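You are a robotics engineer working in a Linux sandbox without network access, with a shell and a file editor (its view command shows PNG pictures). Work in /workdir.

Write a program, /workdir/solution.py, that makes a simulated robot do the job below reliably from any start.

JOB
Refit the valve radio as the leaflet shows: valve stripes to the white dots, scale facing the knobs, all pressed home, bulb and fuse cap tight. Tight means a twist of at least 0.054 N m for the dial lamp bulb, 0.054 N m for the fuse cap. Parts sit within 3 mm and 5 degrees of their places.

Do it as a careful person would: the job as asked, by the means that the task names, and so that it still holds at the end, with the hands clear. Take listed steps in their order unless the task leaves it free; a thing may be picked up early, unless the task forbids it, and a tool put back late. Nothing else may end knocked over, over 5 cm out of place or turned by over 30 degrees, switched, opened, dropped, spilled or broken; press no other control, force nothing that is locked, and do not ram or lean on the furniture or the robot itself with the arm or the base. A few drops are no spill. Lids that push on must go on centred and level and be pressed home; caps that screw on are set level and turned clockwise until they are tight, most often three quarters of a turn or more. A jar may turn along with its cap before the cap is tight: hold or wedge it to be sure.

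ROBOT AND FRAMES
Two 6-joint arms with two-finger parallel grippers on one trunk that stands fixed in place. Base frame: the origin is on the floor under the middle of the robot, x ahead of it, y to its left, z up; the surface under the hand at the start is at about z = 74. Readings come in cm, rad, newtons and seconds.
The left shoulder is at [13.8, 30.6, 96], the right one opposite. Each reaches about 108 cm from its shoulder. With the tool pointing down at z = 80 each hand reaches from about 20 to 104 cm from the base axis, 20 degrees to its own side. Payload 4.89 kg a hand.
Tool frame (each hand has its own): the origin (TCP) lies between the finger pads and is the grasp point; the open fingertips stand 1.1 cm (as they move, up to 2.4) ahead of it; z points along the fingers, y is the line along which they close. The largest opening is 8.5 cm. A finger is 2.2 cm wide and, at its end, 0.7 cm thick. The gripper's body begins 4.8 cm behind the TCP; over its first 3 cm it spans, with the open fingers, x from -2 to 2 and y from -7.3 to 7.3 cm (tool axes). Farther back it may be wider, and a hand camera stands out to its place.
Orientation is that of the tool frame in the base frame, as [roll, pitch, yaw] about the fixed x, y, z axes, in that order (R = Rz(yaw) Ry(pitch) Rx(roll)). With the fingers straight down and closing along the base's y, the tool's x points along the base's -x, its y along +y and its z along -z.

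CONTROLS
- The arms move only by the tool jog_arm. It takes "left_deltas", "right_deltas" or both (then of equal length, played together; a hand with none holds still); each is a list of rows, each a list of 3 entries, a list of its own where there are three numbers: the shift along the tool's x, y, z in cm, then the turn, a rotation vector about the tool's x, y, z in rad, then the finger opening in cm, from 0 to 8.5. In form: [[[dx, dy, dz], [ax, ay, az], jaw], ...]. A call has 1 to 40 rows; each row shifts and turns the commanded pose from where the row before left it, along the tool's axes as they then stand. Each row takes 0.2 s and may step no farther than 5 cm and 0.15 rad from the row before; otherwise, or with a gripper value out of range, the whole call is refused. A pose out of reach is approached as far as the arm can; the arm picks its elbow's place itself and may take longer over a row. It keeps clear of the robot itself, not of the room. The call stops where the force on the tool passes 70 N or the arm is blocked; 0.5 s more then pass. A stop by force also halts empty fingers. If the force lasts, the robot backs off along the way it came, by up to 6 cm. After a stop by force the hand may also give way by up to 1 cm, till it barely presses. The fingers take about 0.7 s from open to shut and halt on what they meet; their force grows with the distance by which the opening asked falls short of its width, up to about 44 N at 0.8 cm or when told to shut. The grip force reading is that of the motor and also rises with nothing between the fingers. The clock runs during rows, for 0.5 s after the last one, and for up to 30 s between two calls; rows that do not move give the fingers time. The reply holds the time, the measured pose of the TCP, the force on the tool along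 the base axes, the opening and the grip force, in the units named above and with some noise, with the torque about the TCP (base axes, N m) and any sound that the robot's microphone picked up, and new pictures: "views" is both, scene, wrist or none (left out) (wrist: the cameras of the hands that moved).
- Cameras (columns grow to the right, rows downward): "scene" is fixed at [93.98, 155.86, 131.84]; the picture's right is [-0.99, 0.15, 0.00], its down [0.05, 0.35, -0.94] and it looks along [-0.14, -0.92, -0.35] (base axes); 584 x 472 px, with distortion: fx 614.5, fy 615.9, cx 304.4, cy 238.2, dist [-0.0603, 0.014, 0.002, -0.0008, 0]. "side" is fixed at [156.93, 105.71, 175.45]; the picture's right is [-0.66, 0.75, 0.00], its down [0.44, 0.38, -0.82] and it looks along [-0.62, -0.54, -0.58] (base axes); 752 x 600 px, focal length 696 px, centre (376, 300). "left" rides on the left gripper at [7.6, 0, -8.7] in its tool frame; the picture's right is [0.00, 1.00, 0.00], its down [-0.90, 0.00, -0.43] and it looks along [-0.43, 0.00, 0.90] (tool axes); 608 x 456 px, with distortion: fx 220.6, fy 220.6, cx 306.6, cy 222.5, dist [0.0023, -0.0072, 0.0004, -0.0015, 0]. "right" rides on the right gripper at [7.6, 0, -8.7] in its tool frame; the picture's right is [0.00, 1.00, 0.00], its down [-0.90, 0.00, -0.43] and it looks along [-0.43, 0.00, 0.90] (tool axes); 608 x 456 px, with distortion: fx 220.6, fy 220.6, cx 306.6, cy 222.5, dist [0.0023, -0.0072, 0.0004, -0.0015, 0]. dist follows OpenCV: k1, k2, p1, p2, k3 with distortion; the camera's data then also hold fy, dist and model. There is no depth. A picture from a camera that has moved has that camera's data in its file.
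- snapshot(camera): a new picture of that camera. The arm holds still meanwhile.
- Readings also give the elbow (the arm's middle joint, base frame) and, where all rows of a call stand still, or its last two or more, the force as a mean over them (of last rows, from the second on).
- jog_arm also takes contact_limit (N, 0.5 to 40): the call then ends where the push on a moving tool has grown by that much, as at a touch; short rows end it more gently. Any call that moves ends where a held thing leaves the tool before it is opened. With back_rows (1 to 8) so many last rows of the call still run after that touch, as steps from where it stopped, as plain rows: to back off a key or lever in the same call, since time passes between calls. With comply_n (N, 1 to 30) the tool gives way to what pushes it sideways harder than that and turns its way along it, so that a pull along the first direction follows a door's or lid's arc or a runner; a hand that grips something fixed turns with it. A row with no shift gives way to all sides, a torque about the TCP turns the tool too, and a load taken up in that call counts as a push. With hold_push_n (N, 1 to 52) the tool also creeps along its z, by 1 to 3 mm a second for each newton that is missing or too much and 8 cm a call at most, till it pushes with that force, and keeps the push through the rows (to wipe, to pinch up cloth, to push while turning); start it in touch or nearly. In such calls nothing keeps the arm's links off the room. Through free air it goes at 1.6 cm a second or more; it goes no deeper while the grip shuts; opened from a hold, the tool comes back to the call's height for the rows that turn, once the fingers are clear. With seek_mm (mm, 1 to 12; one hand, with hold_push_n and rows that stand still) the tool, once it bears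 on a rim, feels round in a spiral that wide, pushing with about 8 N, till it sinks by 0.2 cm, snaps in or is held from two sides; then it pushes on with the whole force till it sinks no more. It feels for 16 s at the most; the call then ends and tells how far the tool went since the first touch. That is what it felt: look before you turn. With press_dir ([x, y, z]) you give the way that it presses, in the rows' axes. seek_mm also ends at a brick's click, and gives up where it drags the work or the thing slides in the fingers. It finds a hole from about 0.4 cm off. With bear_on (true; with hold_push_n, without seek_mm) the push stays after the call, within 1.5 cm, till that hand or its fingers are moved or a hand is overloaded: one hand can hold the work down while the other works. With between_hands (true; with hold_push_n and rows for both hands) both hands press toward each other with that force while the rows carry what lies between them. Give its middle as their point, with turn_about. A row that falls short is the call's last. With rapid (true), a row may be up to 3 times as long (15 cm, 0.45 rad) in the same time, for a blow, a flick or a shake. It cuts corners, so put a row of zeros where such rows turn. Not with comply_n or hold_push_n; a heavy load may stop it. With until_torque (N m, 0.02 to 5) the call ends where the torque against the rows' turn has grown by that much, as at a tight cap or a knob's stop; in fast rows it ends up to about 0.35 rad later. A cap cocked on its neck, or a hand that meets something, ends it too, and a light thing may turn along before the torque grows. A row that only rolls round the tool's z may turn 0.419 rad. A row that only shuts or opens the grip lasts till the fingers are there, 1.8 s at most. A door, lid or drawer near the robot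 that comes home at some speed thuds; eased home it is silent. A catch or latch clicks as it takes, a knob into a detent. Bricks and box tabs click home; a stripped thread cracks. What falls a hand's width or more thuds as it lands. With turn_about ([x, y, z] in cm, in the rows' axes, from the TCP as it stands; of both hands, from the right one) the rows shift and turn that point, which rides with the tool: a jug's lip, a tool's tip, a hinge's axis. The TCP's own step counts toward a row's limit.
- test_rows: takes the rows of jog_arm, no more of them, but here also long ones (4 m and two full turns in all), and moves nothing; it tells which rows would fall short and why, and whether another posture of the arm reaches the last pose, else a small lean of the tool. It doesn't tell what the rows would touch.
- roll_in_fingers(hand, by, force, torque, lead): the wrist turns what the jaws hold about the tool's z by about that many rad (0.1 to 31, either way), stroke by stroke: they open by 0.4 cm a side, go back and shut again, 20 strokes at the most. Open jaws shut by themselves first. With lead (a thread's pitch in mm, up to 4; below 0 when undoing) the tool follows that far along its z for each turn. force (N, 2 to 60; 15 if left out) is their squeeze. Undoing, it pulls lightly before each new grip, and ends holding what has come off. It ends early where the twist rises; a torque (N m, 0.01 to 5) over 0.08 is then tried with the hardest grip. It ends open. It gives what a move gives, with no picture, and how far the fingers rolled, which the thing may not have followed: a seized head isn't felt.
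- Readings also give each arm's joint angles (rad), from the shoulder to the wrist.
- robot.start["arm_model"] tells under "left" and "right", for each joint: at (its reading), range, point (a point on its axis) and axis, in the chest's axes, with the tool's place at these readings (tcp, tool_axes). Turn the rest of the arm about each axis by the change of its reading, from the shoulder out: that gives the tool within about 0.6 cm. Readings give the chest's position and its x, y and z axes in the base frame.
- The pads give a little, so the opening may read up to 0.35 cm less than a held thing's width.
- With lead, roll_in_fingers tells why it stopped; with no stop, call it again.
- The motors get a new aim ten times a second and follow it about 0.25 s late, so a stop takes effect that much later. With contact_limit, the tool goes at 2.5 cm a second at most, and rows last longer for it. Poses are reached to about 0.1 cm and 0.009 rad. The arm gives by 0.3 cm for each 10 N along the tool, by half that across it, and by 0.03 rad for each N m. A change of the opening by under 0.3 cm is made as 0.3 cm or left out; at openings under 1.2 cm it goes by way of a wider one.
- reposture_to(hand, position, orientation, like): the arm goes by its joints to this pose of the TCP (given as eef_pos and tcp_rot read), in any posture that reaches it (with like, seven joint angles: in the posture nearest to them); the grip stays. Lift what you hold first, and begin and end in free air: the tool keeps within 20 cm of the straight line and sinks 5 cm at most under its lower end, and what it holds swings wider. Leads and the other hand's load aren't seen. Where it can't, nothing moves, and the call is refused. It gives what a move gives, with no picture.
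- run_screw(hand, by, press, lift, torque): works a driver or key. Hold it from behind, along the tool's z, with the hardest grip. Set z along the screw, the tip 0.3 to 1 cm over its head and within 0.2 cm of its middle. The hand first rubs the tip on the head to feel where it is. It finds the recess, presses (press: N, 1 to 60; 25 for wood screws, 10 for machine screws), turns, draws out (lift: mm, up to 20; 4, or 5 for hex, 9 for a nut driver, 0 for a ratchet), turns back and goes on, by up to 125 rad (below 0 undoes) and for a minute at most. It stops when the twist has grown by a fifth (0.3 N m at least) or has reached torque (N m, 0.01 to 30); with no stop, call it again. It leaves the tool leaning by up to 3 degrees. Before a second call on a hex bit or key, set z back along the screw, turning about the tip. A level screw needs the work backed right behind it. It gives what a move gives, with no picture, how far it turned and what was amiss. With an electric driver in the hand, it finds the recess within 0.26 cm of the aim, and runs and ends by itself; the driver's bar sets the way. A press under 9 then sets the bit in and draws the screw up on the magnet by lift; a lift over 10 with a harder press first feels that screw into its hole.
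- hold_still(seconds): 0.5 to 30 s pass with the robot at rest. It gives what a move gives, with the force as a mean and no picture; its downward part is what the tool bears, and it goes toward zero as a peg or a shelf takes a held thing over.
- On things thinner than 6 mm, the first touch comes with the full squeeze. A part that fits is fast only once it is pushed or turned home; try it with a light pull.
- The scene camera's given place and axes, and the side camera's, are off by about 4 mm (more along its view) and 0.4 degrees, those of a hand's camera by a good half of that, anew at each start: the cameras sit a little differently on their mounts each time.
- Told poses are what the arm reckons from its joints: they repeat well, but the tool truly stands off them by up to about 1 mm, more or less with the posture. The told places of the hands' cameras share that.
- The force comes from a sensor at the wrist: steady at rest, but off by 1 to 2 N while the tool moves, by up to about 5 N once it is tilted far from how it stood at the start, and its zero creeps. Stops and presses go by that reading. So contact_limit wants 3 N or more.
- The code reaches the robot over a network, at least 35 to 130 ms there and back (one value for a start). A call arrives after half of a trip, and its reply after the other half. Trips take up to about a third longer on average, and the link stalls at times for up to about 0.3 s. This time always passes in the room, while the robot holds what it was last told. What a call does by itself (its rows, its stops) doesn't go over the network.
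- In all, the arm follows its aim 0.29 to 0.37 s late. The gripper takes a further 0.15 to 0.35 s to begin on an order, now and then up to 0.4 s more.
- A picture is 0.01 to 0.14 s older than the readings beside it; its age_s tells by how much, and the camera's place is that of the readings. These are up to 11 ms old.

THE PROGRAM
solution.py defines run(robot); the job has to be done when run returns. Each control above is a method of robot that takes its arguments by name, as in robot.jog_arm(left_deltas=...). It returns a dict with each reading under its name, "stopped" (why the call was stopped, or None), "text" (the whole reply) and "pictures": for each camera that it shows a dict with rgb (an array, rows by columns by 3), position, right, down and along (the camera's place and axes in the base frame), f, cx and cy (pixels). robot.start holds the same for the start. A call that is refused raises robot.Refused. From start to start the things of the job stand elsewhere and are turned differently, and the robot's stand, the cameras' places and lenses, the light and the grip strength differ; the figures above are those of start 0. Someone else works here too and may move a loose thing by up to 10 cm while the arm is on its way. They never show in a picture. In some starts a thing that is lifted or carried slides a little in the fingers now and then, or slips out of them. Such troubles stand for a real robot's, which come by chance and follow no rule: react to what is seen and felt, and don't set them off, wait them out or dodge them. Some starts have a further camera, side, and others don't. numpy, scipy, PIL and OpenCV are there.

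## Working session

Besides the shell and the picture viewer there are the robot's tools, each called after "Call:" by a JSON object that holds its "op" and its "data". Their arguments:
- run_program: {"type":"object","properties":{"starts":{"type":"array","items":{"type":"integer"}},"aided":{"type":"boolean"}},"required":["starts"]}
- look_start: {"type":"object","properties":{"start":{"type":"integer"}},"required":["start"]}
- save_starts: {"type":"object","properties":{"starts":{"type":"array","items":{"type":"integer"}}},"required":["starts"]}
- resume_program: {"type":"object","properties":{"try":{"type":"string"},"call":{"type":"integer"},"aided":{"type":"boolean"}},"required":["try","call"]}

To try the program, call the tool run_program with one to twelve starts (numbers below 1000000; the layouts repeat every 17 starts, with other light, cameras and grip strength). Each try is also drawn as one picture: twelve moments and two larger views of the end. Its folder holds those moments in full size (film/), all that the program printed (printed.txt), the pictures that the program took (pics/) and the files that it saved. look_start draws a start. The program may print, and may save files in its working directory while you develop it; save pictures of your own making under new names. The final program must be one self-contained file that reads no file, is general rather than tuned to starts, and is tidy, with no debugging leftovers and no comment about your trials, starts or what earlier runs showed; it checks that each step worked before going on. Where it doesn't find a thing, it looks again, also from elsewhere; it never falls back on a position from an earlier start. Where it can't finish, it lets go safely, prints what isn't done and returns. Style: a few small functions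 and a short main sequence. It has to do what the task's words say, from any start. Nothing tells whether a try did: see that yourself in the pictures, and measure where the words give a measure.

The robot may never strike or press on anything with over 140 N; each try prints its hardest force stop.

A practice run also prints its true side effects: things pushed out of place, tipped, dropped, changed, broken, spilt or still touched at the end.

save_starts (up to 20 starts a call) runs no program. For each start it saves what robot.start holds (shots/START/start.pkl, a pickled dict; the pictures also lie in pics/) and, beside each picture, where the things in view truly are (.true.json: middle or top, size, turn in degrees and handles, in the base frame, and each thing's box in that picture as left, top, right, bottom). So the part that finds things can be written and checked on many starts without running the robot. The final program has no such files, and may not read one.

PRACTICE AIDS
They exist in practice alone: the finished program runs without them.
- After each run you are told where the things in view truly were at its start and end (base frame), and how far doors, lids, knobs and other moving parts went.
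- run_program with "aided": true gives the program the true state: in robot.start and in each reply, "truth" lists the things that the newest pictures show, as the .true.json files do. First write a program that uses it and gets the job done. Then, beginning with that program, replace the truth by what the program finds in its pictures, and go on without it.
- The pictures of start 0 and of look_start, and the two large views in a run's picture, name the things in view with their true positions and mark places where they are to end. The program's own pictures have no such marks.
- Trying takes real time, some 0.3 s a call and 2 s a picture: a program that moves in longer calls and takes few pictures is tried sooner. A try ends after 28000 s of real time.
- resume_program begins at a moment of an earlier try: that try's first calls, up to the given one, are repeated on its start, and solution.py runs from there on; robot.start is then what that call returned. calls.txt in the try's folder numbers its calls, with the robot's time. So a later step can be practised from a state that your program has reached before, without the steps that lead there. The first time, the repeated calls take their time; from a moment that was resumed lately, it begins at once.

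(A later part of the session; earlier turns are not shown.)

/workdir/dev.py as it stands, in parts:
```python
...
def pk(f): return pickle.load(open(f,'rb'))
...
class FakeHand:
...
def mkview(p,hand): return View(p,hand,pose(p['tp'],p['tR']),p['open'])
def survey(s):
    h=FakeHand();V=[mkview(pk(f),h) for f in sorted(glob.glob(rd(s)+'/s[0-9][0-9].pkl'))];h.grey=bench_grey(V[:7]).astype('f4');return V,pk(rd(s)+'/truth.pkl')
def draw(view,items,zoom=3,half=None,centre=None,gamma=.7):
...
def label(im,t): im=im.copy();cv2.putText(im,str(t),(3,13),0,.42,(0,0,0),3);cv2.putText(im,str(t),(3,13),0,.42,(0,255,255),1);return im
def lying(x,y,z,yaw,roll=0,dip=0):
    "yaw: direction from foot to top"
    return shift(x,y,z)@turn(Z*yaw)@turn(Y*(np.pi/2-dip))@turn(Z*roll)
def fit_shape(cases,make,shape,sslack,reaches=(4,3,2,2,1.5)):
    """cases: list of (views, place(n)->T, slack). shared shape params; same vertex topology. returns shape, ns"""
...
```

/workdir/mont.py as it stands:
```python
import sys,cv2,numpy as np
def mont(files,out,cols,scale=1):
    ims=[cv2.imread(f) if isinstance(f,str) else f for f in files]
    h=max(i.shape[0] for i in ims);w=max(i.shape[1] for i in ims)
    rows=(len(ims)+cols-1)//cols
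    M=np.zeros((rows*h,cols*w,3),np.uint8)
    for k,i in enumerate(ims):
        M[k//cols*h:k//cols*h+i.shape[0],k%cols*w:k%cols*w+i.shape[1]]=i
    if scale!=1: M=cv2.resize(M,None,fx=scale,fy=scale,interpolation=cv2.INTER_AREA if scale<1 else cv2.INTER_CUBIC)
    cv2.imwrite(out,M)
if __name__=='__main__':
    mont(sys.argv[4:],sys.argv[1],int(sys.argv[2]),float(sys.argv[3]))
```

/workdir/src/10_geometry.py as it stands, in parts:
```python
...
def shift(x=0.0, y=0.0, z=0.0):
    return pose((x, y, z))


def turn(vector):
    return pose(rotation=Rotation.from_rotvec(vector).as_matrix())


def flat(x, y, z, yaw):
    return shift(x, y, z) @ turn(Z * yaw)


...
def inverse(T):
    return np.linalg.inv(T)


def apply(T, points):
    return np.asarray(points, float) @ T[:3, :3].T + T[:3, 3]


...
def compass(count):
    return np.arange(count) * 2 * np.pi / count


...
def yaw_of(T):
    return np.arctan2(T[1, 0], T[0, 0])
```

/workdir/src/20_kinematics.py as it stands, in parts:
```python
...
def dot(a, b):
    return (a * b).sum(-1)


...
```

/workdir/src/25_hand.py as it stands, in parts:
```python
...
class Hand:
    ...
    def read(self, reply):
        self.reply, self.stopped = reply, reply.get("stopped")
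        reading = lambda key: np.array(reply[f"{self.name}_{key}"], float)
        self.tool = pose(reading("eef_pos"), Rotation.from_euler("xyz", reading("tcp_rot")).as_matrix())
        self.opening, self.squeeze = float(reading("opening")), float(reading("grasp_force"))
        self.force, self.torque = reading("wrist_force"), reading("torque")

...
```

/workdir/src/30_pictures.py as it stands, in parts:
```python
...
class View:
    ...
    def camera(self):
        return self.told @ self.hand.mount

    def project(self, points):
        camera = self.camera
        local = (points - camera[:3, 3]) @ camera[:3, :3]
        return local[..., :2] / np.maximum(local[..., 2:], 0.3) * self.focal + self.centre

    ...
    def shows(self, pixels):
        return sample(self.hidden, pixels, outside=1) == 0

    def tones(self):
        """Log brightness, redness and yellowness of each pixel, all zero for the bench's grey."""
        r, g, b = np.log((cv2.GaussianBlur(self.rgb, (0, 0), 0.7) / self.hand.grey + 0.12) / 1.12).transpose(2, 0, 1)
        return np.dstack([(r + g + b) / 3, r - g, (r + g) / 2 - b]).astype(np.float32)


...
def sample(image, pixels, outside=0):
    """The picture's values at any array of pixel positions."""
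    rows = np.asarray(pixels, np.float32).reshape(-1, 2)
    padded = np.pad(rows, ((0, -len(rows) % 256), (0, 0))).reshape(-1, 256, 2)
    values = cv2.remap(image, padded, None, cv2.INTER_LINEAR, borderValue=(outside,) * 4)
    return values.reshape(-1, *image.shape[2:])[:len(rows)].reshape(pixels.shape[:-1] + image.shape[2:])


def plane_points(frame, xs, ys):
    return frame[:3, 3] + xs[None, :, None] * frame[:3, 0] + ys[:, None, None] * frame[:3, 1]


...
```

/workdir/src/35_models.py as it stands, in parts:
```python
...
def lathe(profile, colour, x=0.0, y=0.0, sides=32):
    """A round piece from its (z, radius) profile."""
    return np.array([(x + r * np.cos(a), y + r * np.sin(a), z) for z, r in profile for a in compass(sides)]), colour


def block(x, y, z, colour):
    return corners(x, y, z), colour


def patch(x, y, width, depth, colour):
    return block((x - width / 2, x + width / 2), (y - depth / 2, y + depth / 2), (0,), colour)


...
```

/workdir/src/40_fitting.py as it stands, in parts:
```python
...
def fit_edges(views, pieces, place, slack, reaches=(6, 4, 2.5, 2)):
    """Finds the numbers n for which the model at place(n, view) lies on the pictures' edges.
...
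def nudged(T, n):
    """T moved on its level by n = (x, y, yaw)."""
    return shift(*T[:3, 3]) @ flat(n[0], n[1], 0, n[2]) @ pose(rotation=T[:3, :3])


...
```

Call:
{"op": "resume_program", "data": {"try": "010_start12", "call": 84}}

```text
start 12: the program ran to its end; ended at 239 s after 19 calls; force stops 0; side effects: none; picture: runs/014_start12/film.png
truly, at the start (base frame, cm): radio chassis middle [73.4, 28.5, 78.8], turned -135.0 degrees; mains fuse middle [41.6, 16.6, 76.4], turned -132.0 degrees; tuning scale middle [41.2, 8.7, 81.2], turned 138.0 degrees; rectifier valve middle [102.2, 40.1, 75.5], turned -172.0 degrees; output valve middle [107.4, 53.1, 75.5], turned -45.0 degrees; detector valve middle [82.9, 52.8, 78.7], turned 164.0 degrees; amplifier valve middle [97.2, 34.7, 75.4], turned 26.0 degrees; mixer valve middle [72.3, 57.0, 75.4], turned -141.0 degrees; square coil can middle [73.3, 49.0, 75.5], turned 46.0 degrees; square coil can middle [76.7, 66.0, 75.5], turned -137.0 degrees; smoothing capacitor middle [87.7, 57.3, 78.6], turned -45.0 degrees; voltage plug middle [92.3, 61.6, 76.8], turned -72.0 degrees; telescopic aerial middle [102.7, 51.1, 80.1], turned -45.0 degrees; round screening can middle [57.4, 9.6, 79.5], turned -132.0 degrees; round screening can middle [53.2, 4.9, 79.5], turned -132.0 degrees; control knob middle [52.7, 13.4, 77.1], turned -132.0 degrees
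truly, at the end (base frame, cm): radio chassis middle [73.4, 28.5, 78.8], turned -135.0 degrees; tuning scale middle [41.2, 8.7, 81.2], turned 138.0 degrees; rectifier valve middle [102.2, 40.1, 75.5], turned -172.0 degrees; output valve middle [107.4, 53.1, 75.5], turned -45.0 degrees; detector valve middle [82.9, 52.8, 78.7], turned 164.0 degrees; amplifier valve middle [97.2, 34.7, 75.4], turned 26.0 degrees; mixer valve middle [72.3, 57.0, 75.4], turned -141.0 degrees; square coil can middle [73.3, 49.0, 75.5], turned 46.0 degrees; square coil can middle [76.7, 66.0, 75.5], turned -137.0 degrees; smoothing capacitor middle [87.7, 57.3, 78.6], turned -45.0 degrees; voltage plug middle [92.3, 61.6, 76.8], turned -72.0 degrees; telescopic aerial middle [102.7, 51.1, 80.1], turned -45.0 degrees; round screening can middle [57.4, 9.6, 79.5], turned -132.0 degrees; round screening can middle [53.2, 4.9, 79.5], turned -132.0 degrees; control knob middle [52.7, 13.4, 77.1], turned -132.0 degrees; control knob middle [49.1, 9.3, 77.1], turned -132.0 degrees
begin t134 p [-13.94  -8.01   4.78] F [-1.2 -1.8  0. ] T [-0.09  0.   -0.02] op 2.21 43.6 stopped in row 20 (left hand): the force on the tool changed by as much as was asked; the commanded pose now lies on the row's line, as far along as the tool got
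push t135 p [-13.97  -8.01   4.65] F [-1.9 -3.2  3.8] T [-0.08 -0.01  0.01] op 2.21 43.5 
open t137 p [-13.96  -8.01   4.65] F [-0.1 -0.1 -0.1] T [ 0.   -0.01 -0.01] op 3.46 0.1 
centred t141 p [-14.05  -7.98   4.56] F [ 0.  -0.1 -0.2] T [ 0.    0.01 -0.01] op 3.46 0.0 
roll t171 p [-13.94  -7.99   4.4 ] F [ 0.4  0.2 -0.3] T [-0.06  0.07 -0.01] op 3.27 0.1 
     ['fingers rolled: 7.994', 'strokes: 4']
roll t210 p [-13.97  -8.02   4.23] F [ 0.3 -0.4 -0.2] T [ 0.06  0.04 -0.01] op 3.27 0.1 
     ['fingers rolled: 7.994', 'strokes: 5']
roll t227 p [-13.93  -7.98   4.18] F [-0.1  0.2 -0.8] T [-0.04 -0.01  0.01] op 3.4 0.0 the twist at the wrist rose to the torque asked for
     ['fingers rolled: 2.147', 'strokes: 3', 'stopped: the twist at the wrist rose to the torque asked for']
open t228 p [-13.93  -7.98   4.18] F [-0.4  0.3 -0.9] T [-0.07 -0.06  0.  ] op 3.4 0.0 
shut t230 p [-13.93  -7.98   4.19] F [-0.4  0.2 -0.6] T [-0.05 -0.12 -0.03] op 2.21 44.5 
0.010 [-0. -0. -1.]  -0.020 [-0.  0. -0.]  0.220 [ 0.  1. -1.]  open t238 p [77.59 44.03 82.79] F [ 0.   0.5 -0.5] T [-0.09  0.01  0.  ] op 3.46 0.1
```

```bash
cd /workdir
python - <<'EOF'
from dev import *
best={}
for s in range(17):
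    V,T=survey(s)
    for t in T:
        if t['tilt']<45 and 'aerial' not in t['name']: continue
        c=np.array(t['centre'])
        for i,v in enumerate(V[14:]):
            d=v.camera[:3,3]-c
            if v.shows(v.project(c)[None])[0] and np.hypot(*d[:2])<9: best.setdefault(t['name'],[]).append((np.linalg.norm(d)+.3*np.hypot(*d[:2]),s,draw(v,[],3,48,c)))
ims=[]
for n,l in best.items():
    l.sort(key=lambda a:a[0]);seen=[]
    if 'amplifier' in n:continue
    for a in l:
        if a[1] not in seen and len(seen)<(3 if n[:3] in('rec','out','det','vol') else 2): seen.append(a[1]);ims.append(label(a[2],f'{n} {a[1]}'))
mont(ims,'v/a.png',5)
EOF
```

```text
(no output)
```

View /workdir/v/a.png

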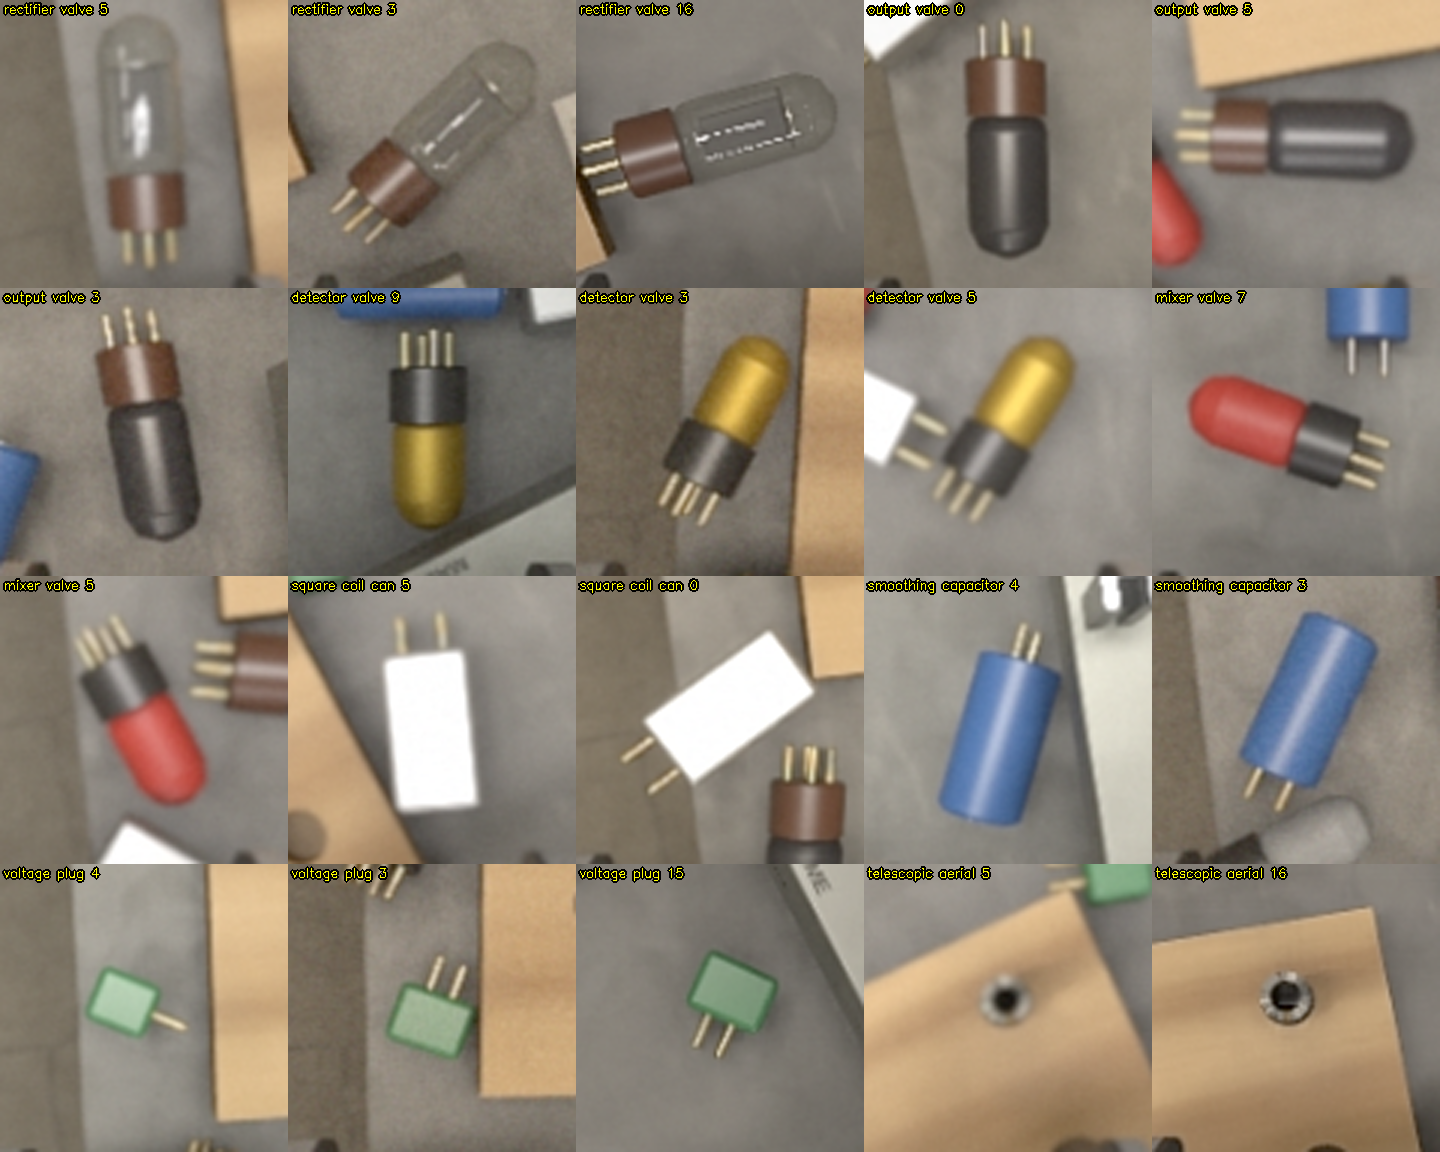

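```bash
cd /workdir && cat >> dev.py <<'EOF'
def ortho(views,frame,xs,ys,mode='near'):
    P=plane_points(frame,xs,ys);acc=0;W=1e-9
    for v in views:
        px=v.project(P);d=P-v.camera[:3,3];w=v.shows(px)*(abs(d[...,2])/dot(d,d))**8*1e12
        acc=acc+sample(v.rgb,px)*w[...,None];W=W+w
    return (255*(acc/W[...,None]/255)**.7).astype('u1')[::-1,:,::-1].copy()
def T1(T):
    a=[t for t in T if 'aerial' in t['name']][0];return flat(*a['centre'][:2],76.2,np.radians(a['yaw']-90))
EOF
python - <<'EOF'
from dev import *
ims=[]
for s in range(17):
    V,T=survey(s);F=T1(T)
    ims.append(label(ortho(V[12:],F,np.arange(-26,24,1/6),np.arange(-34,12,1/6)),f"{s} {np.degrees(yaw_of(F)):.0f}"))
mont(ims,'v/a.png',5)
EOF
```

```text
(no output)
```

View /workdir/v/a.png

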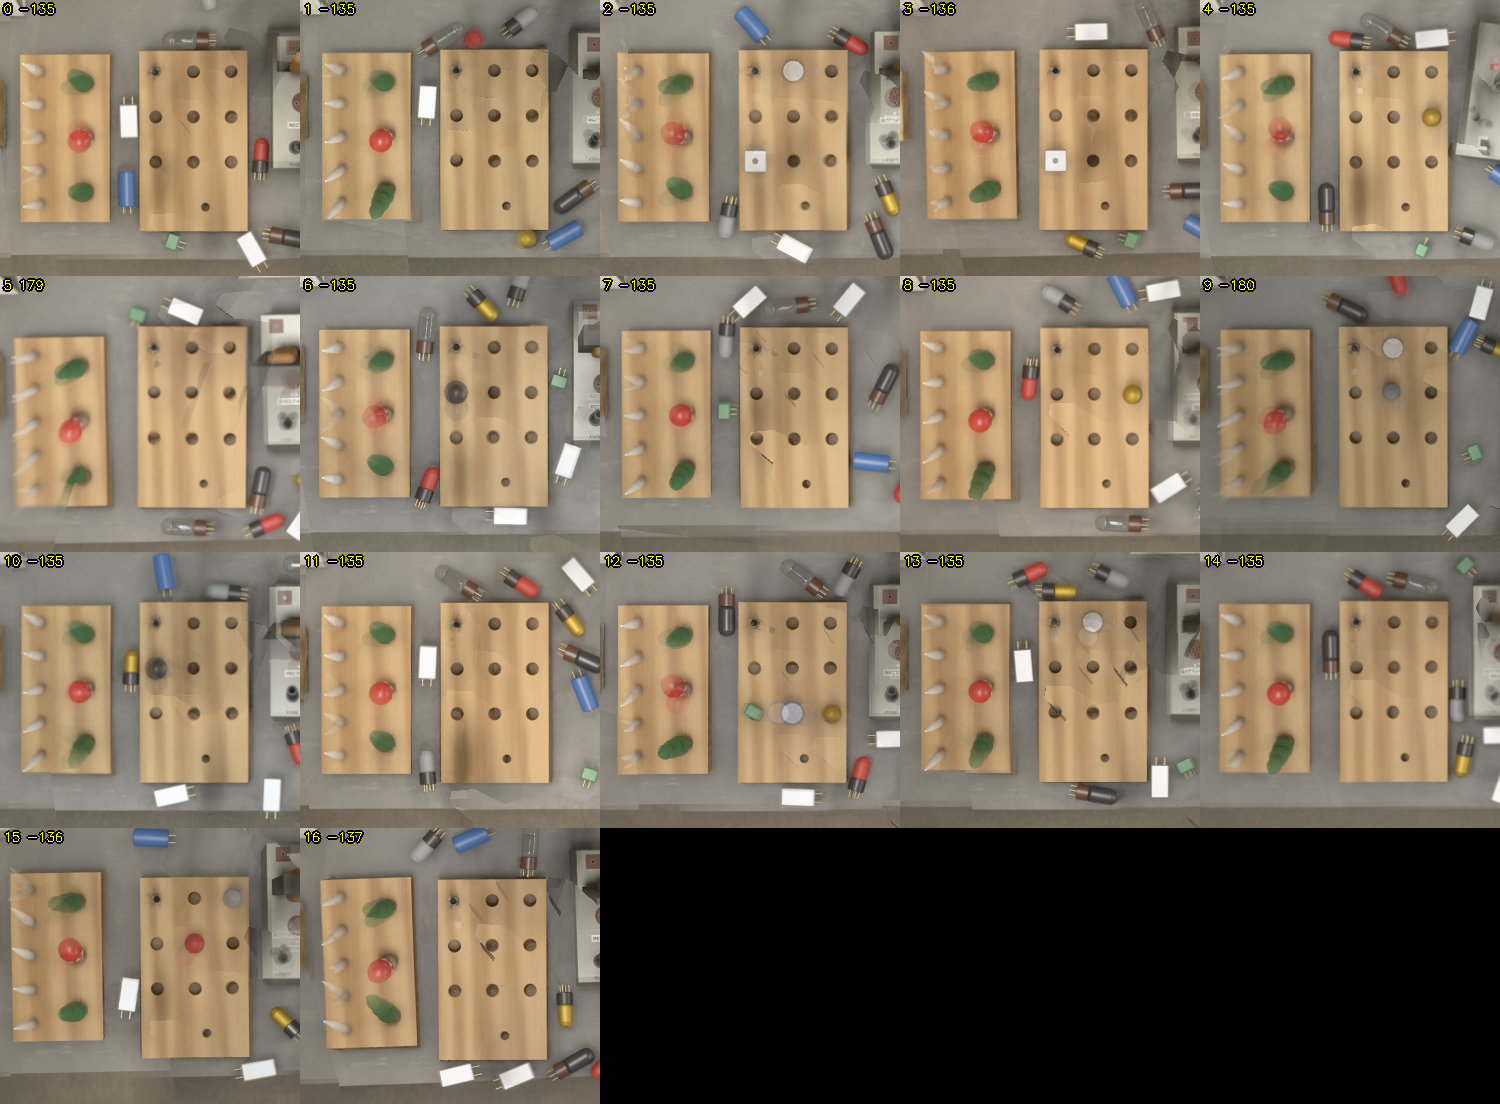

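```bash
cd /workdir && python - <<'EOF'
from dev import *
h=FakeHand();h.mount=shift(-.064,.085,.112)@turn([-.005,.004,.002])
V=[mkview(pk(f),h) for f in glob.glob('runs/010_start12/det_look?.pkl')+['runs/007_start12/cap0.pkl','runs/007_start12/cap3.pkl','runs/010_start12/plug0.pkl','runs/010_start12/plug1.pkl','runs/010_start12/det1.pkl']]
F=flat(102.7,51.1,76.2,np.radians(-135))
def make(s): return [lathe([(0,s[0])],'h',s[2]*i,-s[3]*j) for i,j in[(1,0),(2,0),(0,1),(1,1),(2,1)]]+[lathe([(0,s[1])],'h',s[4],s[5])]+[block((s[6],s[6]+.01),(-20,0),(0,),'e'),block((s[7],s[7]+.01),(-20,0),(0,),'e'),block((0,12),(s[8],s[8]+.01),(0,),'e'),block((0,12),(s[9],s[9]+.01),(0,),'e')]
pl=lambda n:F@flat(n[0],n[1],n[3],n[2])
s,ns=fit_shape([(V,pl,(.3,.3,.05,.3))],make,[1.05,.75,6.3,7.5,8.3,-22.6,-2.6,15.4,-26.6,3.4],[.5]*10,(8,6,5,4,4,3,3,2,2,2,2));print(s,ns)
mont([draw(v,[(make(s),pl(ns[0]))],2)[:600] for v in V[4:6]],'v/a.png',1)
# tray 2
V=[mkview(pk('runs/010_start12/'+f+'.pkl'),h) for f in 'fuse0 fuse1 fcap0 fcap1 knob0 knob1 can0 can1 scale1'.split()]
F=flat(41.2,8.7,76.2,np.radians(228))
make=lambda s:[lathe([(0,s[0])],'h',s[1],s[2]),lathe([(0,s[3]),(1.2,s[3]),(1.8,s[4])],'k',s[5],s[6]),lathe([(0,s[3]),(1.2,s[3]),(1.8,s[4])],'k',s[7],s[8]),lathe([(0,s[3]),(1.2,s[3]),(1.8,s[4])],'k',s[9],s[8]),block((s[10],s[10]+.01),(-14,8),(0,),'e'),block((s[11],s[11]+.01),(-14,8),(0,),'e'),block((-13,3),(s[12],s[12]+.01),(0,),'e'),block((-13,3),(s[13],s[13]+.01),(0,),'e')]
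pl=lambda n:F@flat(n[0],n[1],n[3],n[2])
s,ns=fit_shape([(V,pl,(.001,.001,.0001,.3))],make,[.55,-11.1,-4.9,1.5,1.3,-8.6,0,-11.15,5.5,-5.65,-14.15,3.85,-14.8,14.8],[.5]*14,(8,6,5,4,4,3,3,2,2,2,2));print(s,ns)
mont([draw(v,[(make(s),pl(ns[0]))],2)[:600] for v in V[0:3:2]],'v/b.png',1)
EOF
```

```text
[  1.077   0.722   6.287   7.478   8.271 -22.48   -2.721  15.279 -26.488   3.511] [array([-0.086,  0.002,  0.001,  0.201])]
[  0.499 -11.172  -5.058   1.538   1.338  -8.766   0.248 -11.28    5.46   -5.795 -14.201   3.769 -14.995  14.954] [array([-0.   ,  0.   ,  0.001,  0.01 ])]
```

View /workdir/v/b.png

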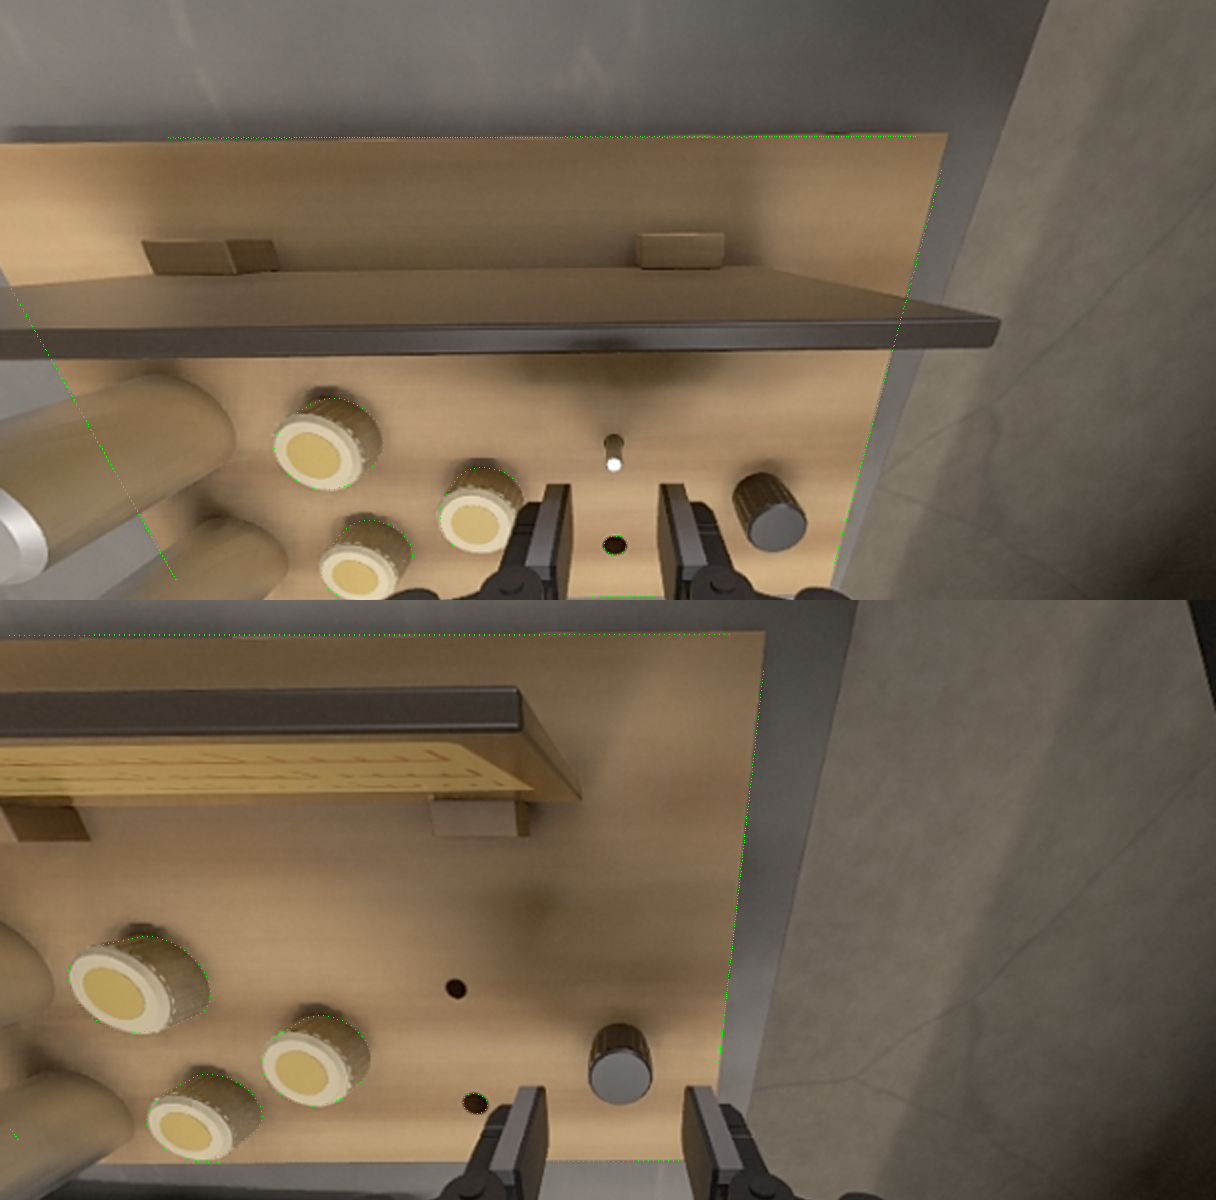

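```bash
cd /workdir
cat > lab.py <<'EOF'
from dev import *
VP=[(0,.95),(0,-.65),(.8,0),(-.8,0)]
def pins(sp,r=.13): return [lathe([(0,.07),(.15,r),(1.3,r)],'brass',x,y,8) for x,y in sp]
def valve(s): # rb, zb, r, shoulder, h, mid r, top r
    return [lathe([(1.3,s[0]),(s[1],s[0])],'b'),lathe([(s[1],s[2]-.1),(s[1]+.25,s[2]),(s[3],s[2]),(s[4]-.4,s[5]),(s[4],s[6])],'g')]+pins(VP)
M={'small':(valve,[1.45,3.2,1.35,6.1,7.3,.9,.25]),'output':(valve,[1.45,3.2,1.5,7.3,8.5,1,.25]),'rectifier':(valve,[1.45,3.2,1.5,7.9,9.1,1,.25]),
 'coil':(lambda s:[block((-s[0],s[0]),(-s[0],s[0]),(1.3,s[1]),'s')]+pins([(a*s[2],b*s[2]) for a in(1,-1) for b in(1,-1)],s[3]),[1.5,6.9,.7,.13]),
 'capacitor':(lambda s:[lathe([(1.3,s[0]),(s[1]-.1,s[0]),(s[1],s[0]-.1)],'b')]+pins([(s[2],0),(-s[2],0)],s[3]),[1.55,7.1,.6,.13]),
 'plug':(lambda s:[block((-s[0],s[0]),(-s[1],s[1]),(1.3,s[2]),'g')]+pins([(s[3],0),(-s[3],0)],s[4]),[1.4,1,3.5,.45,.13])}
def kind(n): return [k for k in('mixer','amplifier','detector','output','rectifier','coil','capacitor','plug') if k in n]
if __name__=='__main__':
  L=[]
  for s in range(17):
    V,T=survey(s)
    for t in T:
        k=kind(t['name'])
        if not k: continue
        k=k[0];make,sh=M.get(k,M['small']);P=make(sh);c=np.array(t['centre']);H=t['size'][2]
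        if t['tilt']<45: L.append((s,k,t,flat(*c[:2],c[2]-H/2,np.radians(t['yaw']+(-90 if 1 else 0))),None,1));continue
        W=sorted([i for i,v in enumerate(V) if v.shows(v.project(c)[None])[0]],key=lambda i:np.linalg.norm(V[i].camera[:3,3]-c)+np.hypot(*(V[i].camera[:3,3]-c)[:2]))[:2]
        roll=np.pi/2 if not(k=='plug' and c[2]>75.2) else 0
        best=[]
        for y in compass(16):
            pl=lambda n,v=None:lying(c[0]+n[0],c[1]+n[1],c[2],y+n[2],-roll,np.radians(90-t['tilt']))@shift(0,0,-H/2)
            n,q=fit_edges([V[W[0]]],P,pl,(.1,.1,.2),(6,4,2.5,2));best.append((q,pl(n)))
        q,Tb=max(best,key=lambda b:b[0]);L.append((s,k,t,Tb,W,q))
    print(s,[(l[1][:3],round(l[5],2),round((np.degrees(np.arctan2(l[3][1,2],l[3][0,2]))-l[2]['yaw'])%360)) for l in L if l[0]==s and l[4]],flush=True)
  pickle.dump(L,open('labels.pkl','wb'))
EOF
time python lab.py
```

```text
0 [('rec', np.float64(0.89), 180), ('out', np.float64(0.82), 180), ('det', np.float64(0.94), 317), ('amp', np.float64(0.69), 71), ('mix', np.float64(0.78), 82), ('coi', np.float64(0.73), 2), ('coi', np.float64(0.6), 258), ('cap', np.float64(0.98), 270), ('plu', np.float64(0.83), 175)]
1 [('rec', np.float64(0.58), 189), ('out', np.float64(0.79), 180), ('amp', np.float64(0.86), 309), ('coi', np.float64(0.57), 178), ('coi', np.float64(0.59), 182), ('cap', np.float64(0.94), 0), ('plu', np.float64(0.98), 180)]
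2 [('out', np.float64(0.97), 180), ('det', np.float64(0.96), 60), ('amp', np.float64(0.64), 284), ('mix', np.float64(0.96), 51), ('coi', np.float64(0.56), 90), ('cap', np.float64(1.0), 360), ('plu', np.float64(0.93), 181)]
3 [('rec', np.float64(0.89), 180), ('out', np.float64(0.75), 180), ('det', np.float64(0.91), 281), ('amp', np.float64(0.8), 281), ('mix', np.float64(0.94), 304), ('coi', np.float64(0.57), 177), ('cap', np.float64(0.92), 0), ('plu', np.float64(0.79), 180)]
4 [('rec', np.float64(0.6), 182), ('out', np.float64(0.79), 180), ('amp', np.float64(0.78), 101), ('mix', np.float64(0.68), 282), ('coi', np.float64(0.56), 178), ('coi', np.float64(0.51), 177), ('cap', np.float64(0.8), 91), ('plu', np.float64(0.93), 90)]
5 [('rec', np.float64(0.83), 180), ('out', np.float64(0.51), 177), ('det', np.float64(0.72), 357), ('amp', np.float64(0.51), 265), ('mix', np.float64(0.78), 84), ('coi', np.float64(0.53), 181), ('coi', np.float64(0.6), 357), ('cap', np.float64(0.82), 360), ('plu', np.float64(0.57), 181)]
6 [('rec', np.float64(0.95), 180), ('det', np.float64(0.93), 57), ('amp', np.float64(0.85), 303), ('mix', np.float64(0.95), 84), ('coi', np.float64(0.52), 180), ('coi', np.float64(0.78), 181), ('cap', np.float64(1.0), 0), ('plu', np.float64(0.86), 182)]
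7 [('rec', np.float64(0.58), 176), ('out', np.float64(0.74), 181), ('det', np.float64(0.91), 16), ('amp', np.float64(0.71), 301), ('mix', np.float64(0.92), 296), ('coi', np.float64(0.6), 182), ('coi', np.float64(0.56), 182), ('cap', np.float64(0.93), 1), ('plu', np.float64(0.81), 176)]
8 [('rec', np.float64(0.86), 180), ('out', np.float64(0.72), 178), ('amp', np.float64(0.65), 306), ('mix', np.float64(0.71), 82), ('coi', np.float64(0.56), 245), ('coi', np.float64(0.56), 180), ('cap', np.float64(0.98), 0), ('plu', np.float64(0.83), 180)]
9 [('out', np.float64(0.71), 181), ('det', np.float64(0.85), 278), ('mix', np.float64(0.91), 4), ('coi', np.float64(0.51), 261), ('coi', np.float64(0.54), 183), ('cap', np.float64(0.87), 360), ('plu', np.float64(0.81), 181)]
10 [('rec', np.float64(0.93), 179), ('det', np.float64(0.73), 81), ('amp', np.float64(0.63), 289), ('mix', np.float64(0.86), 85), ('coi', np.float64(0.52), 178), ('coi', np.float64(0.62), 178), ('cap', np.float64(0.84), 359), ('plu', np.float64(0.77), 185)]
11 [('rec', np.float64(0.98), 179), ('out', np.float64(0.9), 180), ('det', np.float64(0.91), 271), ('amp', np.float64(0.6), 272), ('mix', np.float64(0.85), 84), ('coi', np.float64(0.54), 178), ('coi', np.float64(0.58), 178), ('cap', np.float64(0.98), 0), ('plu', np.float64(0.97), 180)]
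12 [('rec', np.float64(0.97), 180), ('out', np.float64(0.95), 180), ('amp', np.float64(0.75), 81), ('mix', np.float64(0.98), 80), ('coi', np.float64(0.69), 179), ('coi', np.float64(0.63), 178)]
13 [('out', np.float64(0.52), 186), ('det', np.float64(0.79), 281), ('amp', np.float64(0.75), 269), ('mix', np.float64(0.86), 296), ('coi', np.float64(0.52), 182), ('coi', np.float64(0.53), 182), ('cap', np.float64(0.85), 359), ('plu', np.float64(0.74), 176)]
14 [('rec', np.float64(0.53), 172), ('out', np.float64(0.95), 180), ('det', np.float64(0.85), 298), ('amp', np.float64(0.75), 76), ('mix', np.float64(0.8), 85), ('coi', np.float64(0.64), 181), ('coi', np.float64(0.55), 182), ('cap', np.float64(0.96), 360), ('plu', np.float64(0.74), 184)]
15 [('rec', np.float64(0.89), 180), ('out', np.float64(0.94), 180), ('det', np.float64(0.94), 143), ('coi', np.float64(0.62), 178), ('coi', np.float64(0.58), 243), ('cap', np.float64(1.0), 0), ('plu', np.float64(0.84), 180)]
16 [('rec', np.float64(0.57), 187), ('out', np.float64(0.9), 180), ('det', np.float64(0.83), 82), ('amp', np.float64(0.71), 327), ('mix', np.float64(0.95), 280), ('coi', np.float64(0.57), 220), ('coi', np.float64(0.57), 269), ('cap', np.float64(0.93), 360), ('plu', np.float64(0.76), 178)]
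real	0m21.266s
user	0m22.381s
sys	0m0.211s
```

```bash
cd /workdir && python - <<'EOF'
import re
s=open('src/35_models.py').read()
s=s.replace('''def patch(x, y''','''def faces(x, y, z, colour):
    """A block as six faces, so that its inner edges count too."""
    spans = [x, y, z]
    return [block(*spans[:axis], (end,), *spans[axis + 1:], colour) for axis in range(3) for end in spans[axis]]


def patch(x, y''')
open('src/35_models.py','w').write(s)
s=open('lab.py').read()
s=s.replace("[block((-s[0],s[0]),(-s[0],s[0]),(1.3,s[1]),'s')]","faces((-s[0],s[0]),(-s[0],s[0]),(1.3,s[1]),'s')").replace("[block((-s[0],s[0]),(-s[1],s[1]),(1.3,s[2]),'g')]","faces((-s[0],s[0]),(-s[1],s[1]),(1.3,s[2]),'g')").replace("round(l[5],2)","int(100*l[5])")
open('lab.py','w').write(s)
EOF
python lab.py | sed "s/'//g" | cut -c1-150 | head -4
python - <<'EOF'
from lab import *
L=pk('labels.pkl');S={}
C={}
for s in range(17):
    V,T=survey(s)
    for (s2,k,t,Tb,W,q) in L:
        if s2==s and W and q>.75:
            g=k if k in M else 'small'
            if len(C.setdefault(g,[]))<9: C[g].append(([V[i] for i in W[:1]],(lambda n,Tb=Tb:nudged(Tb,n)@turn(Z*n[3])),(1,1,.3,.5 if g not in('coil','plug') else .001)))
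    del V
ims=[]
for g,cases in C.items():
    make,sh=M[g];s,ns=fit_shape(cases,make,sh,[.3]*len(sh),(3,3,2,2,2,2));print(g,len(cases),s,[round(n[3],2) for n in ns])
    for c,n in list(zip(cases,ns))[:2]: T=c[1](n);ims.append(draw(c[0][0],[(make(s),T)],4,45,apply(T,(0,0,3.5))))
mont(ims,'v/a.png',4)
EOF
```

```text
0 [(rec, 89, 180), (out, 81, 180), (det, 94, 317), (amp, 69, 71), (mix, 77, 82), (coi, 75, 2), (coi, 59, 258), (cap, 97, 270), (plu, 82, 176)]
1 [(rec, 57, 189), (out, 78, 180), (amp, 86, 309), (coi, 57, 178), (coi, 56, 182), (cap, 94, 0), (plu, 98, 180)]
2 [(out, 97, 180), (det, 95, 60), (amp, 63, 284), (mix, 96, 51), (coi, 55, 90), (cap, 100, 360), (plu, 88, 181)]
3 [(rec, 88, 180), (out, 75, 180), (det, 91, 281), (amp, 80, 281), (mix, 94, 304), (coi, 60, 177), (cap, 91, 0), (plu, 77, 180)]
rectifier 9 [1.4   3.25  1.492 7.816 9.023 1.085 0.328] [np.float64(0.02), np.float64(-0.02), np.float64(-0.03), np.float64(0.02), np.float64(-0.03), np.float64(-0.01), np.float64(-0.01), np.float64(0.01), np.float64(-0.02)]
output 9 [1.411 3.252 1.431 7.232 8.372 1.082 0.251] [np.float64(0.0), np.float64(-0.03), np.float64(-0.0), np.float64(0.02), np.float64(0.0), np.float64(-0.01), np.float64(-0.02), np.float64(-0.05), np.float64(-0.01)]
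small 9 [1.397 3.269 1.295 6.109 7.224 0.969 0.281] [np.float64(-0.05), np.float64(0.23), np.float64(-0.05), np.float64(0.09), np.float64(0.08), np.float64(0.09), np.float64(0.09), np.float64(-0.07), np.float64(-0.22)]
capacitor 9 [1.514 7.011 0.594 0.109] [np.float64(0.15), np.float64(0.02), np.float64(-0.01), np.float64(-0.03), np.float64(0.58), np.float64(-0.24), np.float64(-0.09), np.float64(-0.01), np.float64(0.02)]
plug 9 [1.333 1.013 3.323 0.448 0.117] [np.float64(-0.0), np.float64(0.0), np.float64(-0.0), np.float64(0.0), np.float64(-0.0), np.float64(-0.0), np.float64(0.0), np.float64(0.0), np.float64(-0.0)]
coil 1 [1.466 6.654 0.682 0.059] [np.float64(-0.0)]
```

View /workdir/v/a.png

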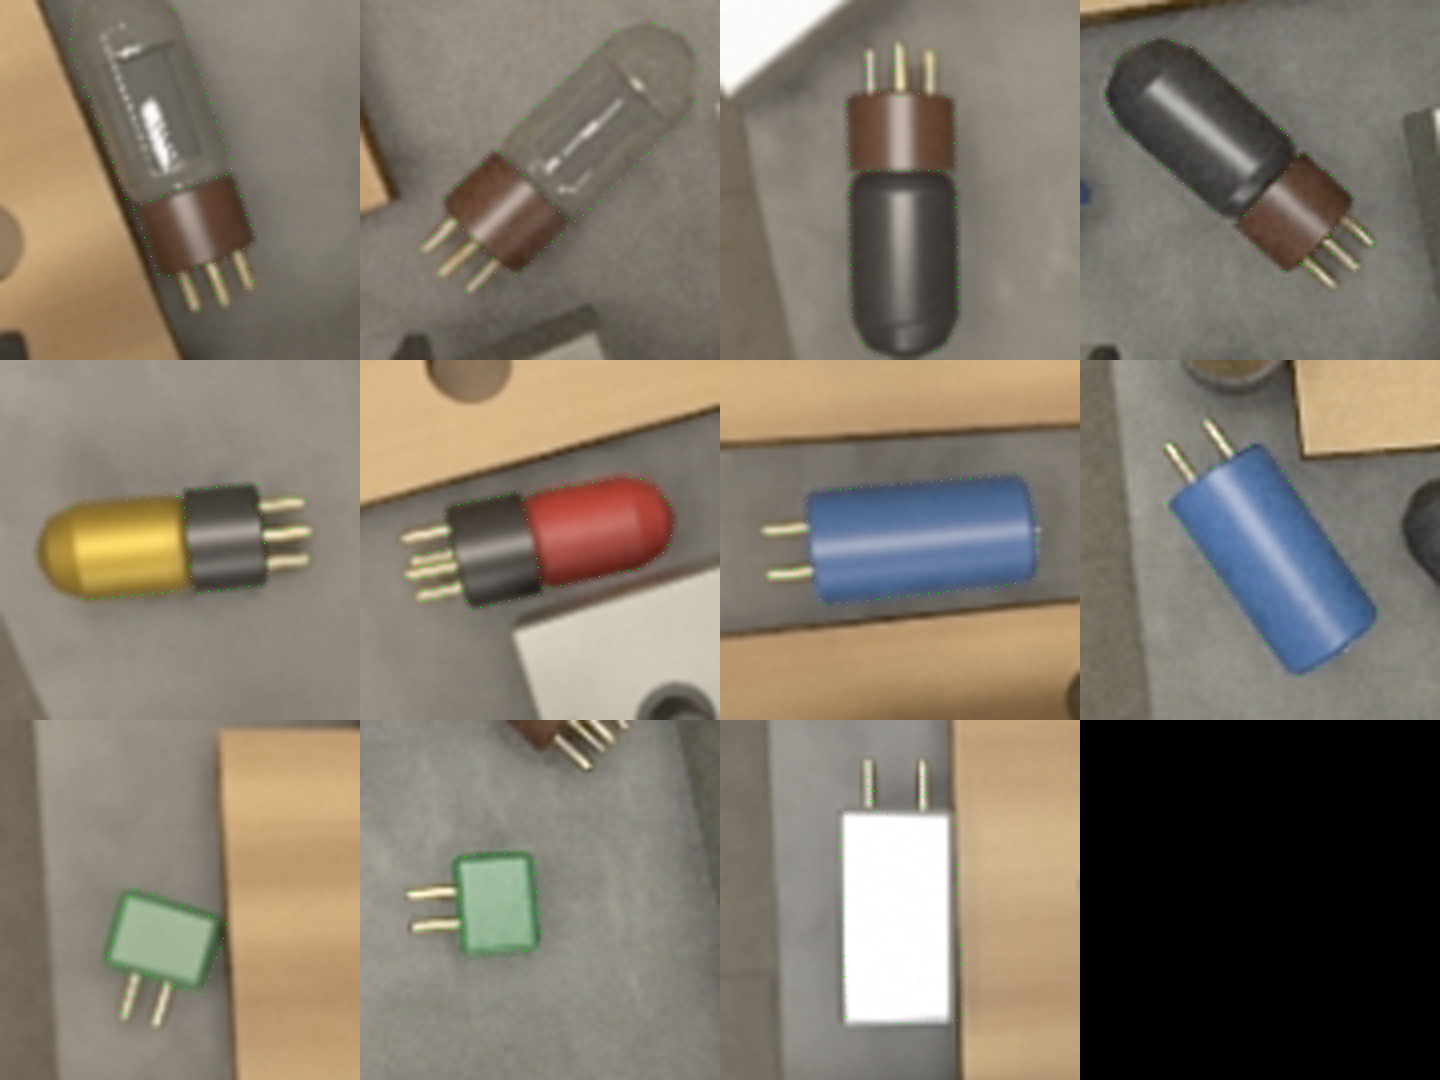

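```bash
cd /workdir && cat > col.py <<'EOF'
from lab import *
L=pk('labels.pkl');D={}
seg={'mixer':[('black',2.25),('red',4.2),('red',5.6)],'amplifier':[('black',2.25),('grey',4.2),('grey',5.6)],'detector':[('black',2.25),('gold',4.2),('gold',5.6)],
'output':[('brown',2.25),('black',4.2),('black',6.4)],'rectifier':[('brown',2.25),('glass',4.4),('glass',7)],'coil':[('silver',2.6),('silver',5.5)],'capacitor':[('blue',2.6),('blue',5.7)],'plug':[('green',2.4)]}
rng=np.random.default_rng(0)
for s in range(17):
    V,T=survey(s);F=T1(T);ch=[t for t in T if 'chassis' in t['name']][0];deck=flat(*ch['centre'][:2],78.6,np.radians(ch['yaw']))
    for i,v in enumerate(V):
        tn=v.tones();e=v.camera[:3,3]
        def add(c,P,lim=35):
            d=e-P;ang=np.degrees(np.arccos(d[:,2]/np.linalg.norm(d,axis=1)));px=v.project(P);ok=v.shows(px)&(ang<lim)
            if ok.any(): D.setdefault(c,[]).append(np.c_[sample(tn,px),ang,np.linalg.norm(d,axis=1),np.full(len(P),s)][ok])
        for (s2,k,t,Tb,W,q) in L:
            if s2!=s or not W or (q<.7 and k!='coil'):continue
            for c,z in seg[k]:
                lat=np.cross(Tb[:3,2],Z);r=.6 if k=='plug' else .95
                add(c,apply(Tb,(0,0,z))+rng.uniform(-r,r,(12,1))*lat+rng.uniform(-.4,.4,(12,1))*Tb[:3,2]+Z*(1.5 if k=='coil' else .6),25)
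            sp=VP[2:] if k in('output','rectifier') else [(.45,0),(-.45,0)] if k=='plug' else []
            if sp and i in W[:1]: add('brass',apply(Tb,[(x,y,z) for x,y in sp for z in(.4,.7,1)]),20)
        add('wood',apply(F,np.c_[rng.uniform(0,13,30),rng.uniform(-20.5,-18,30),np.zeros(30)]))
        add('deck',apply(deck,np.c_[rng.uniform(-14,14,30),rng.uniform(1,3,30),np.zeros(30)]))
        P=apply(F,np.c_[rng.uniform(-2,40,40),rng.uniform(-29,-21,40),np.full(40,-2.2)]);P=P[(apply(inverse(F),P)[:,0]>17)&(abs(apply(inverse(deck),P)[:,1])>13)]
        if len(P):add('table',P)
D={k:np.concatenate(v) for k,v in D.items()};pickle.dump(D,open('col.pkl','wb'))
for k,a in D.items(): print('%-7s'%k,len(a),*[np.percentile(a[:,j],[5,25,50,75,95]).round(2) for j in range(3)])
im=np.full((700,1400,3),255,'u1');cols=dict(black=(0,0,0),red=(0,0,255),grey=(200,150,150),gold=(0,200,230),brown=(30,60,130),glass=(255,0,255),silver=(255,255,0),blue=(255,0,0),green=(0,160,0),brass=(0,255,160),wood=(80,150,255),deck=(120,200,120),table=(120,120,120))
for k,a in D.items():
    for p in a[rng.permutation(len(a))[:700]]:
        cv2.circle(im,(int(300+p[2]*280),int(450-p[1]*380)),1,cols[k],-1);cv2.circle(im,(int(1000+p[2]*280),int(350-p[0]*260)),1,cols[k],-1)
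cv2.imwrite('v/a.png',im)
EOF
python col.py
```

```text
deck    3523 [-0.21  0.05  0.18  0.37  0.53] [-0.03 -0.02 -0.02 -0.01  0.  ] [-0.02 -0.01  0.    0.01  0.03]
table   3601 [-0.66 -0.27 -0.09  0.05  0.18] [-0.19 -0.01 -0.    0.    0.14] [-0.11 -0.02 -0.01 -0.    0.21]
black   4448 [-1.09 -0.83 -0.61 -0.33  0.08] [-0.02 -0.01  0.    0.02  0.05] [-0.08 -0.06 -0.04 -0.01  0.05]
gold    2082 [-0.6  -0.34 -0.12  0.1   0.29] [0.15 0.17 0.19 0.21 0.23] [0.67 0.89 0.95 1.   1.08]
wood    4585 [-0.03  0.11  0.18  0.26  0.34] [0.17 0.18 0.2  0.22 0.23] [0.35 0.37 0.39 0.41 0.44]
brown   1353 [-0.95 -0.71 -0.52 -0.23  0.16] [0.07 0.16 0.24 0.31 0.36] [0.01 0.1  0.21 0.31 0.39]
red     1915 [-0.73 -0.45 -0.32 -0.17 -0.01] [0.69 0.78 0.87 0.96 1.06] [0.34 0.4  0.47 0.55 0.64]
silver  3825 [0.39 0.71 0.8  0.86 0.92] [-0.07 -0.05 -0.03 -0.02 -0.02] [-0.16 -0.12 -0.09 -0.07 -0.06]
blue    2262 [-0.49 -0.24 -0.12  0.04  0.27] [-0.43 -0.38 -0.32 -0.24 -0.17] [-0.76 -0.7  -0.64 -0.54 -0.43]
green   1131 [-0.6  -0.23  0.03  0.18  0.3 ] [-0.53 -0.41 -0.31 -0.26 -0.22] [-0.01  0.01  0.03  0.05  0.09]
glass   659 [-0.4  -0.3  -0.22 -0.12  0.22] [-0.03 -0.01 -0.01 -0.    0.01] [-0.08 -0.03 -0.01  0.01  0.03]
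brass   220 [-0.11  0.13  0.22  0.31  0.43] [0.   0.03 0.04 0.06 0.09] [0.05 0.11 0.14 0.18 0.22]
grey    1133 [-0.31 -0.06  0.11  0.23  0.32] [-0.04 -0.04 -0.03 -0.03 -0.02] [-0.09 -0.08 -0.08 -0.07 -0.05]
```

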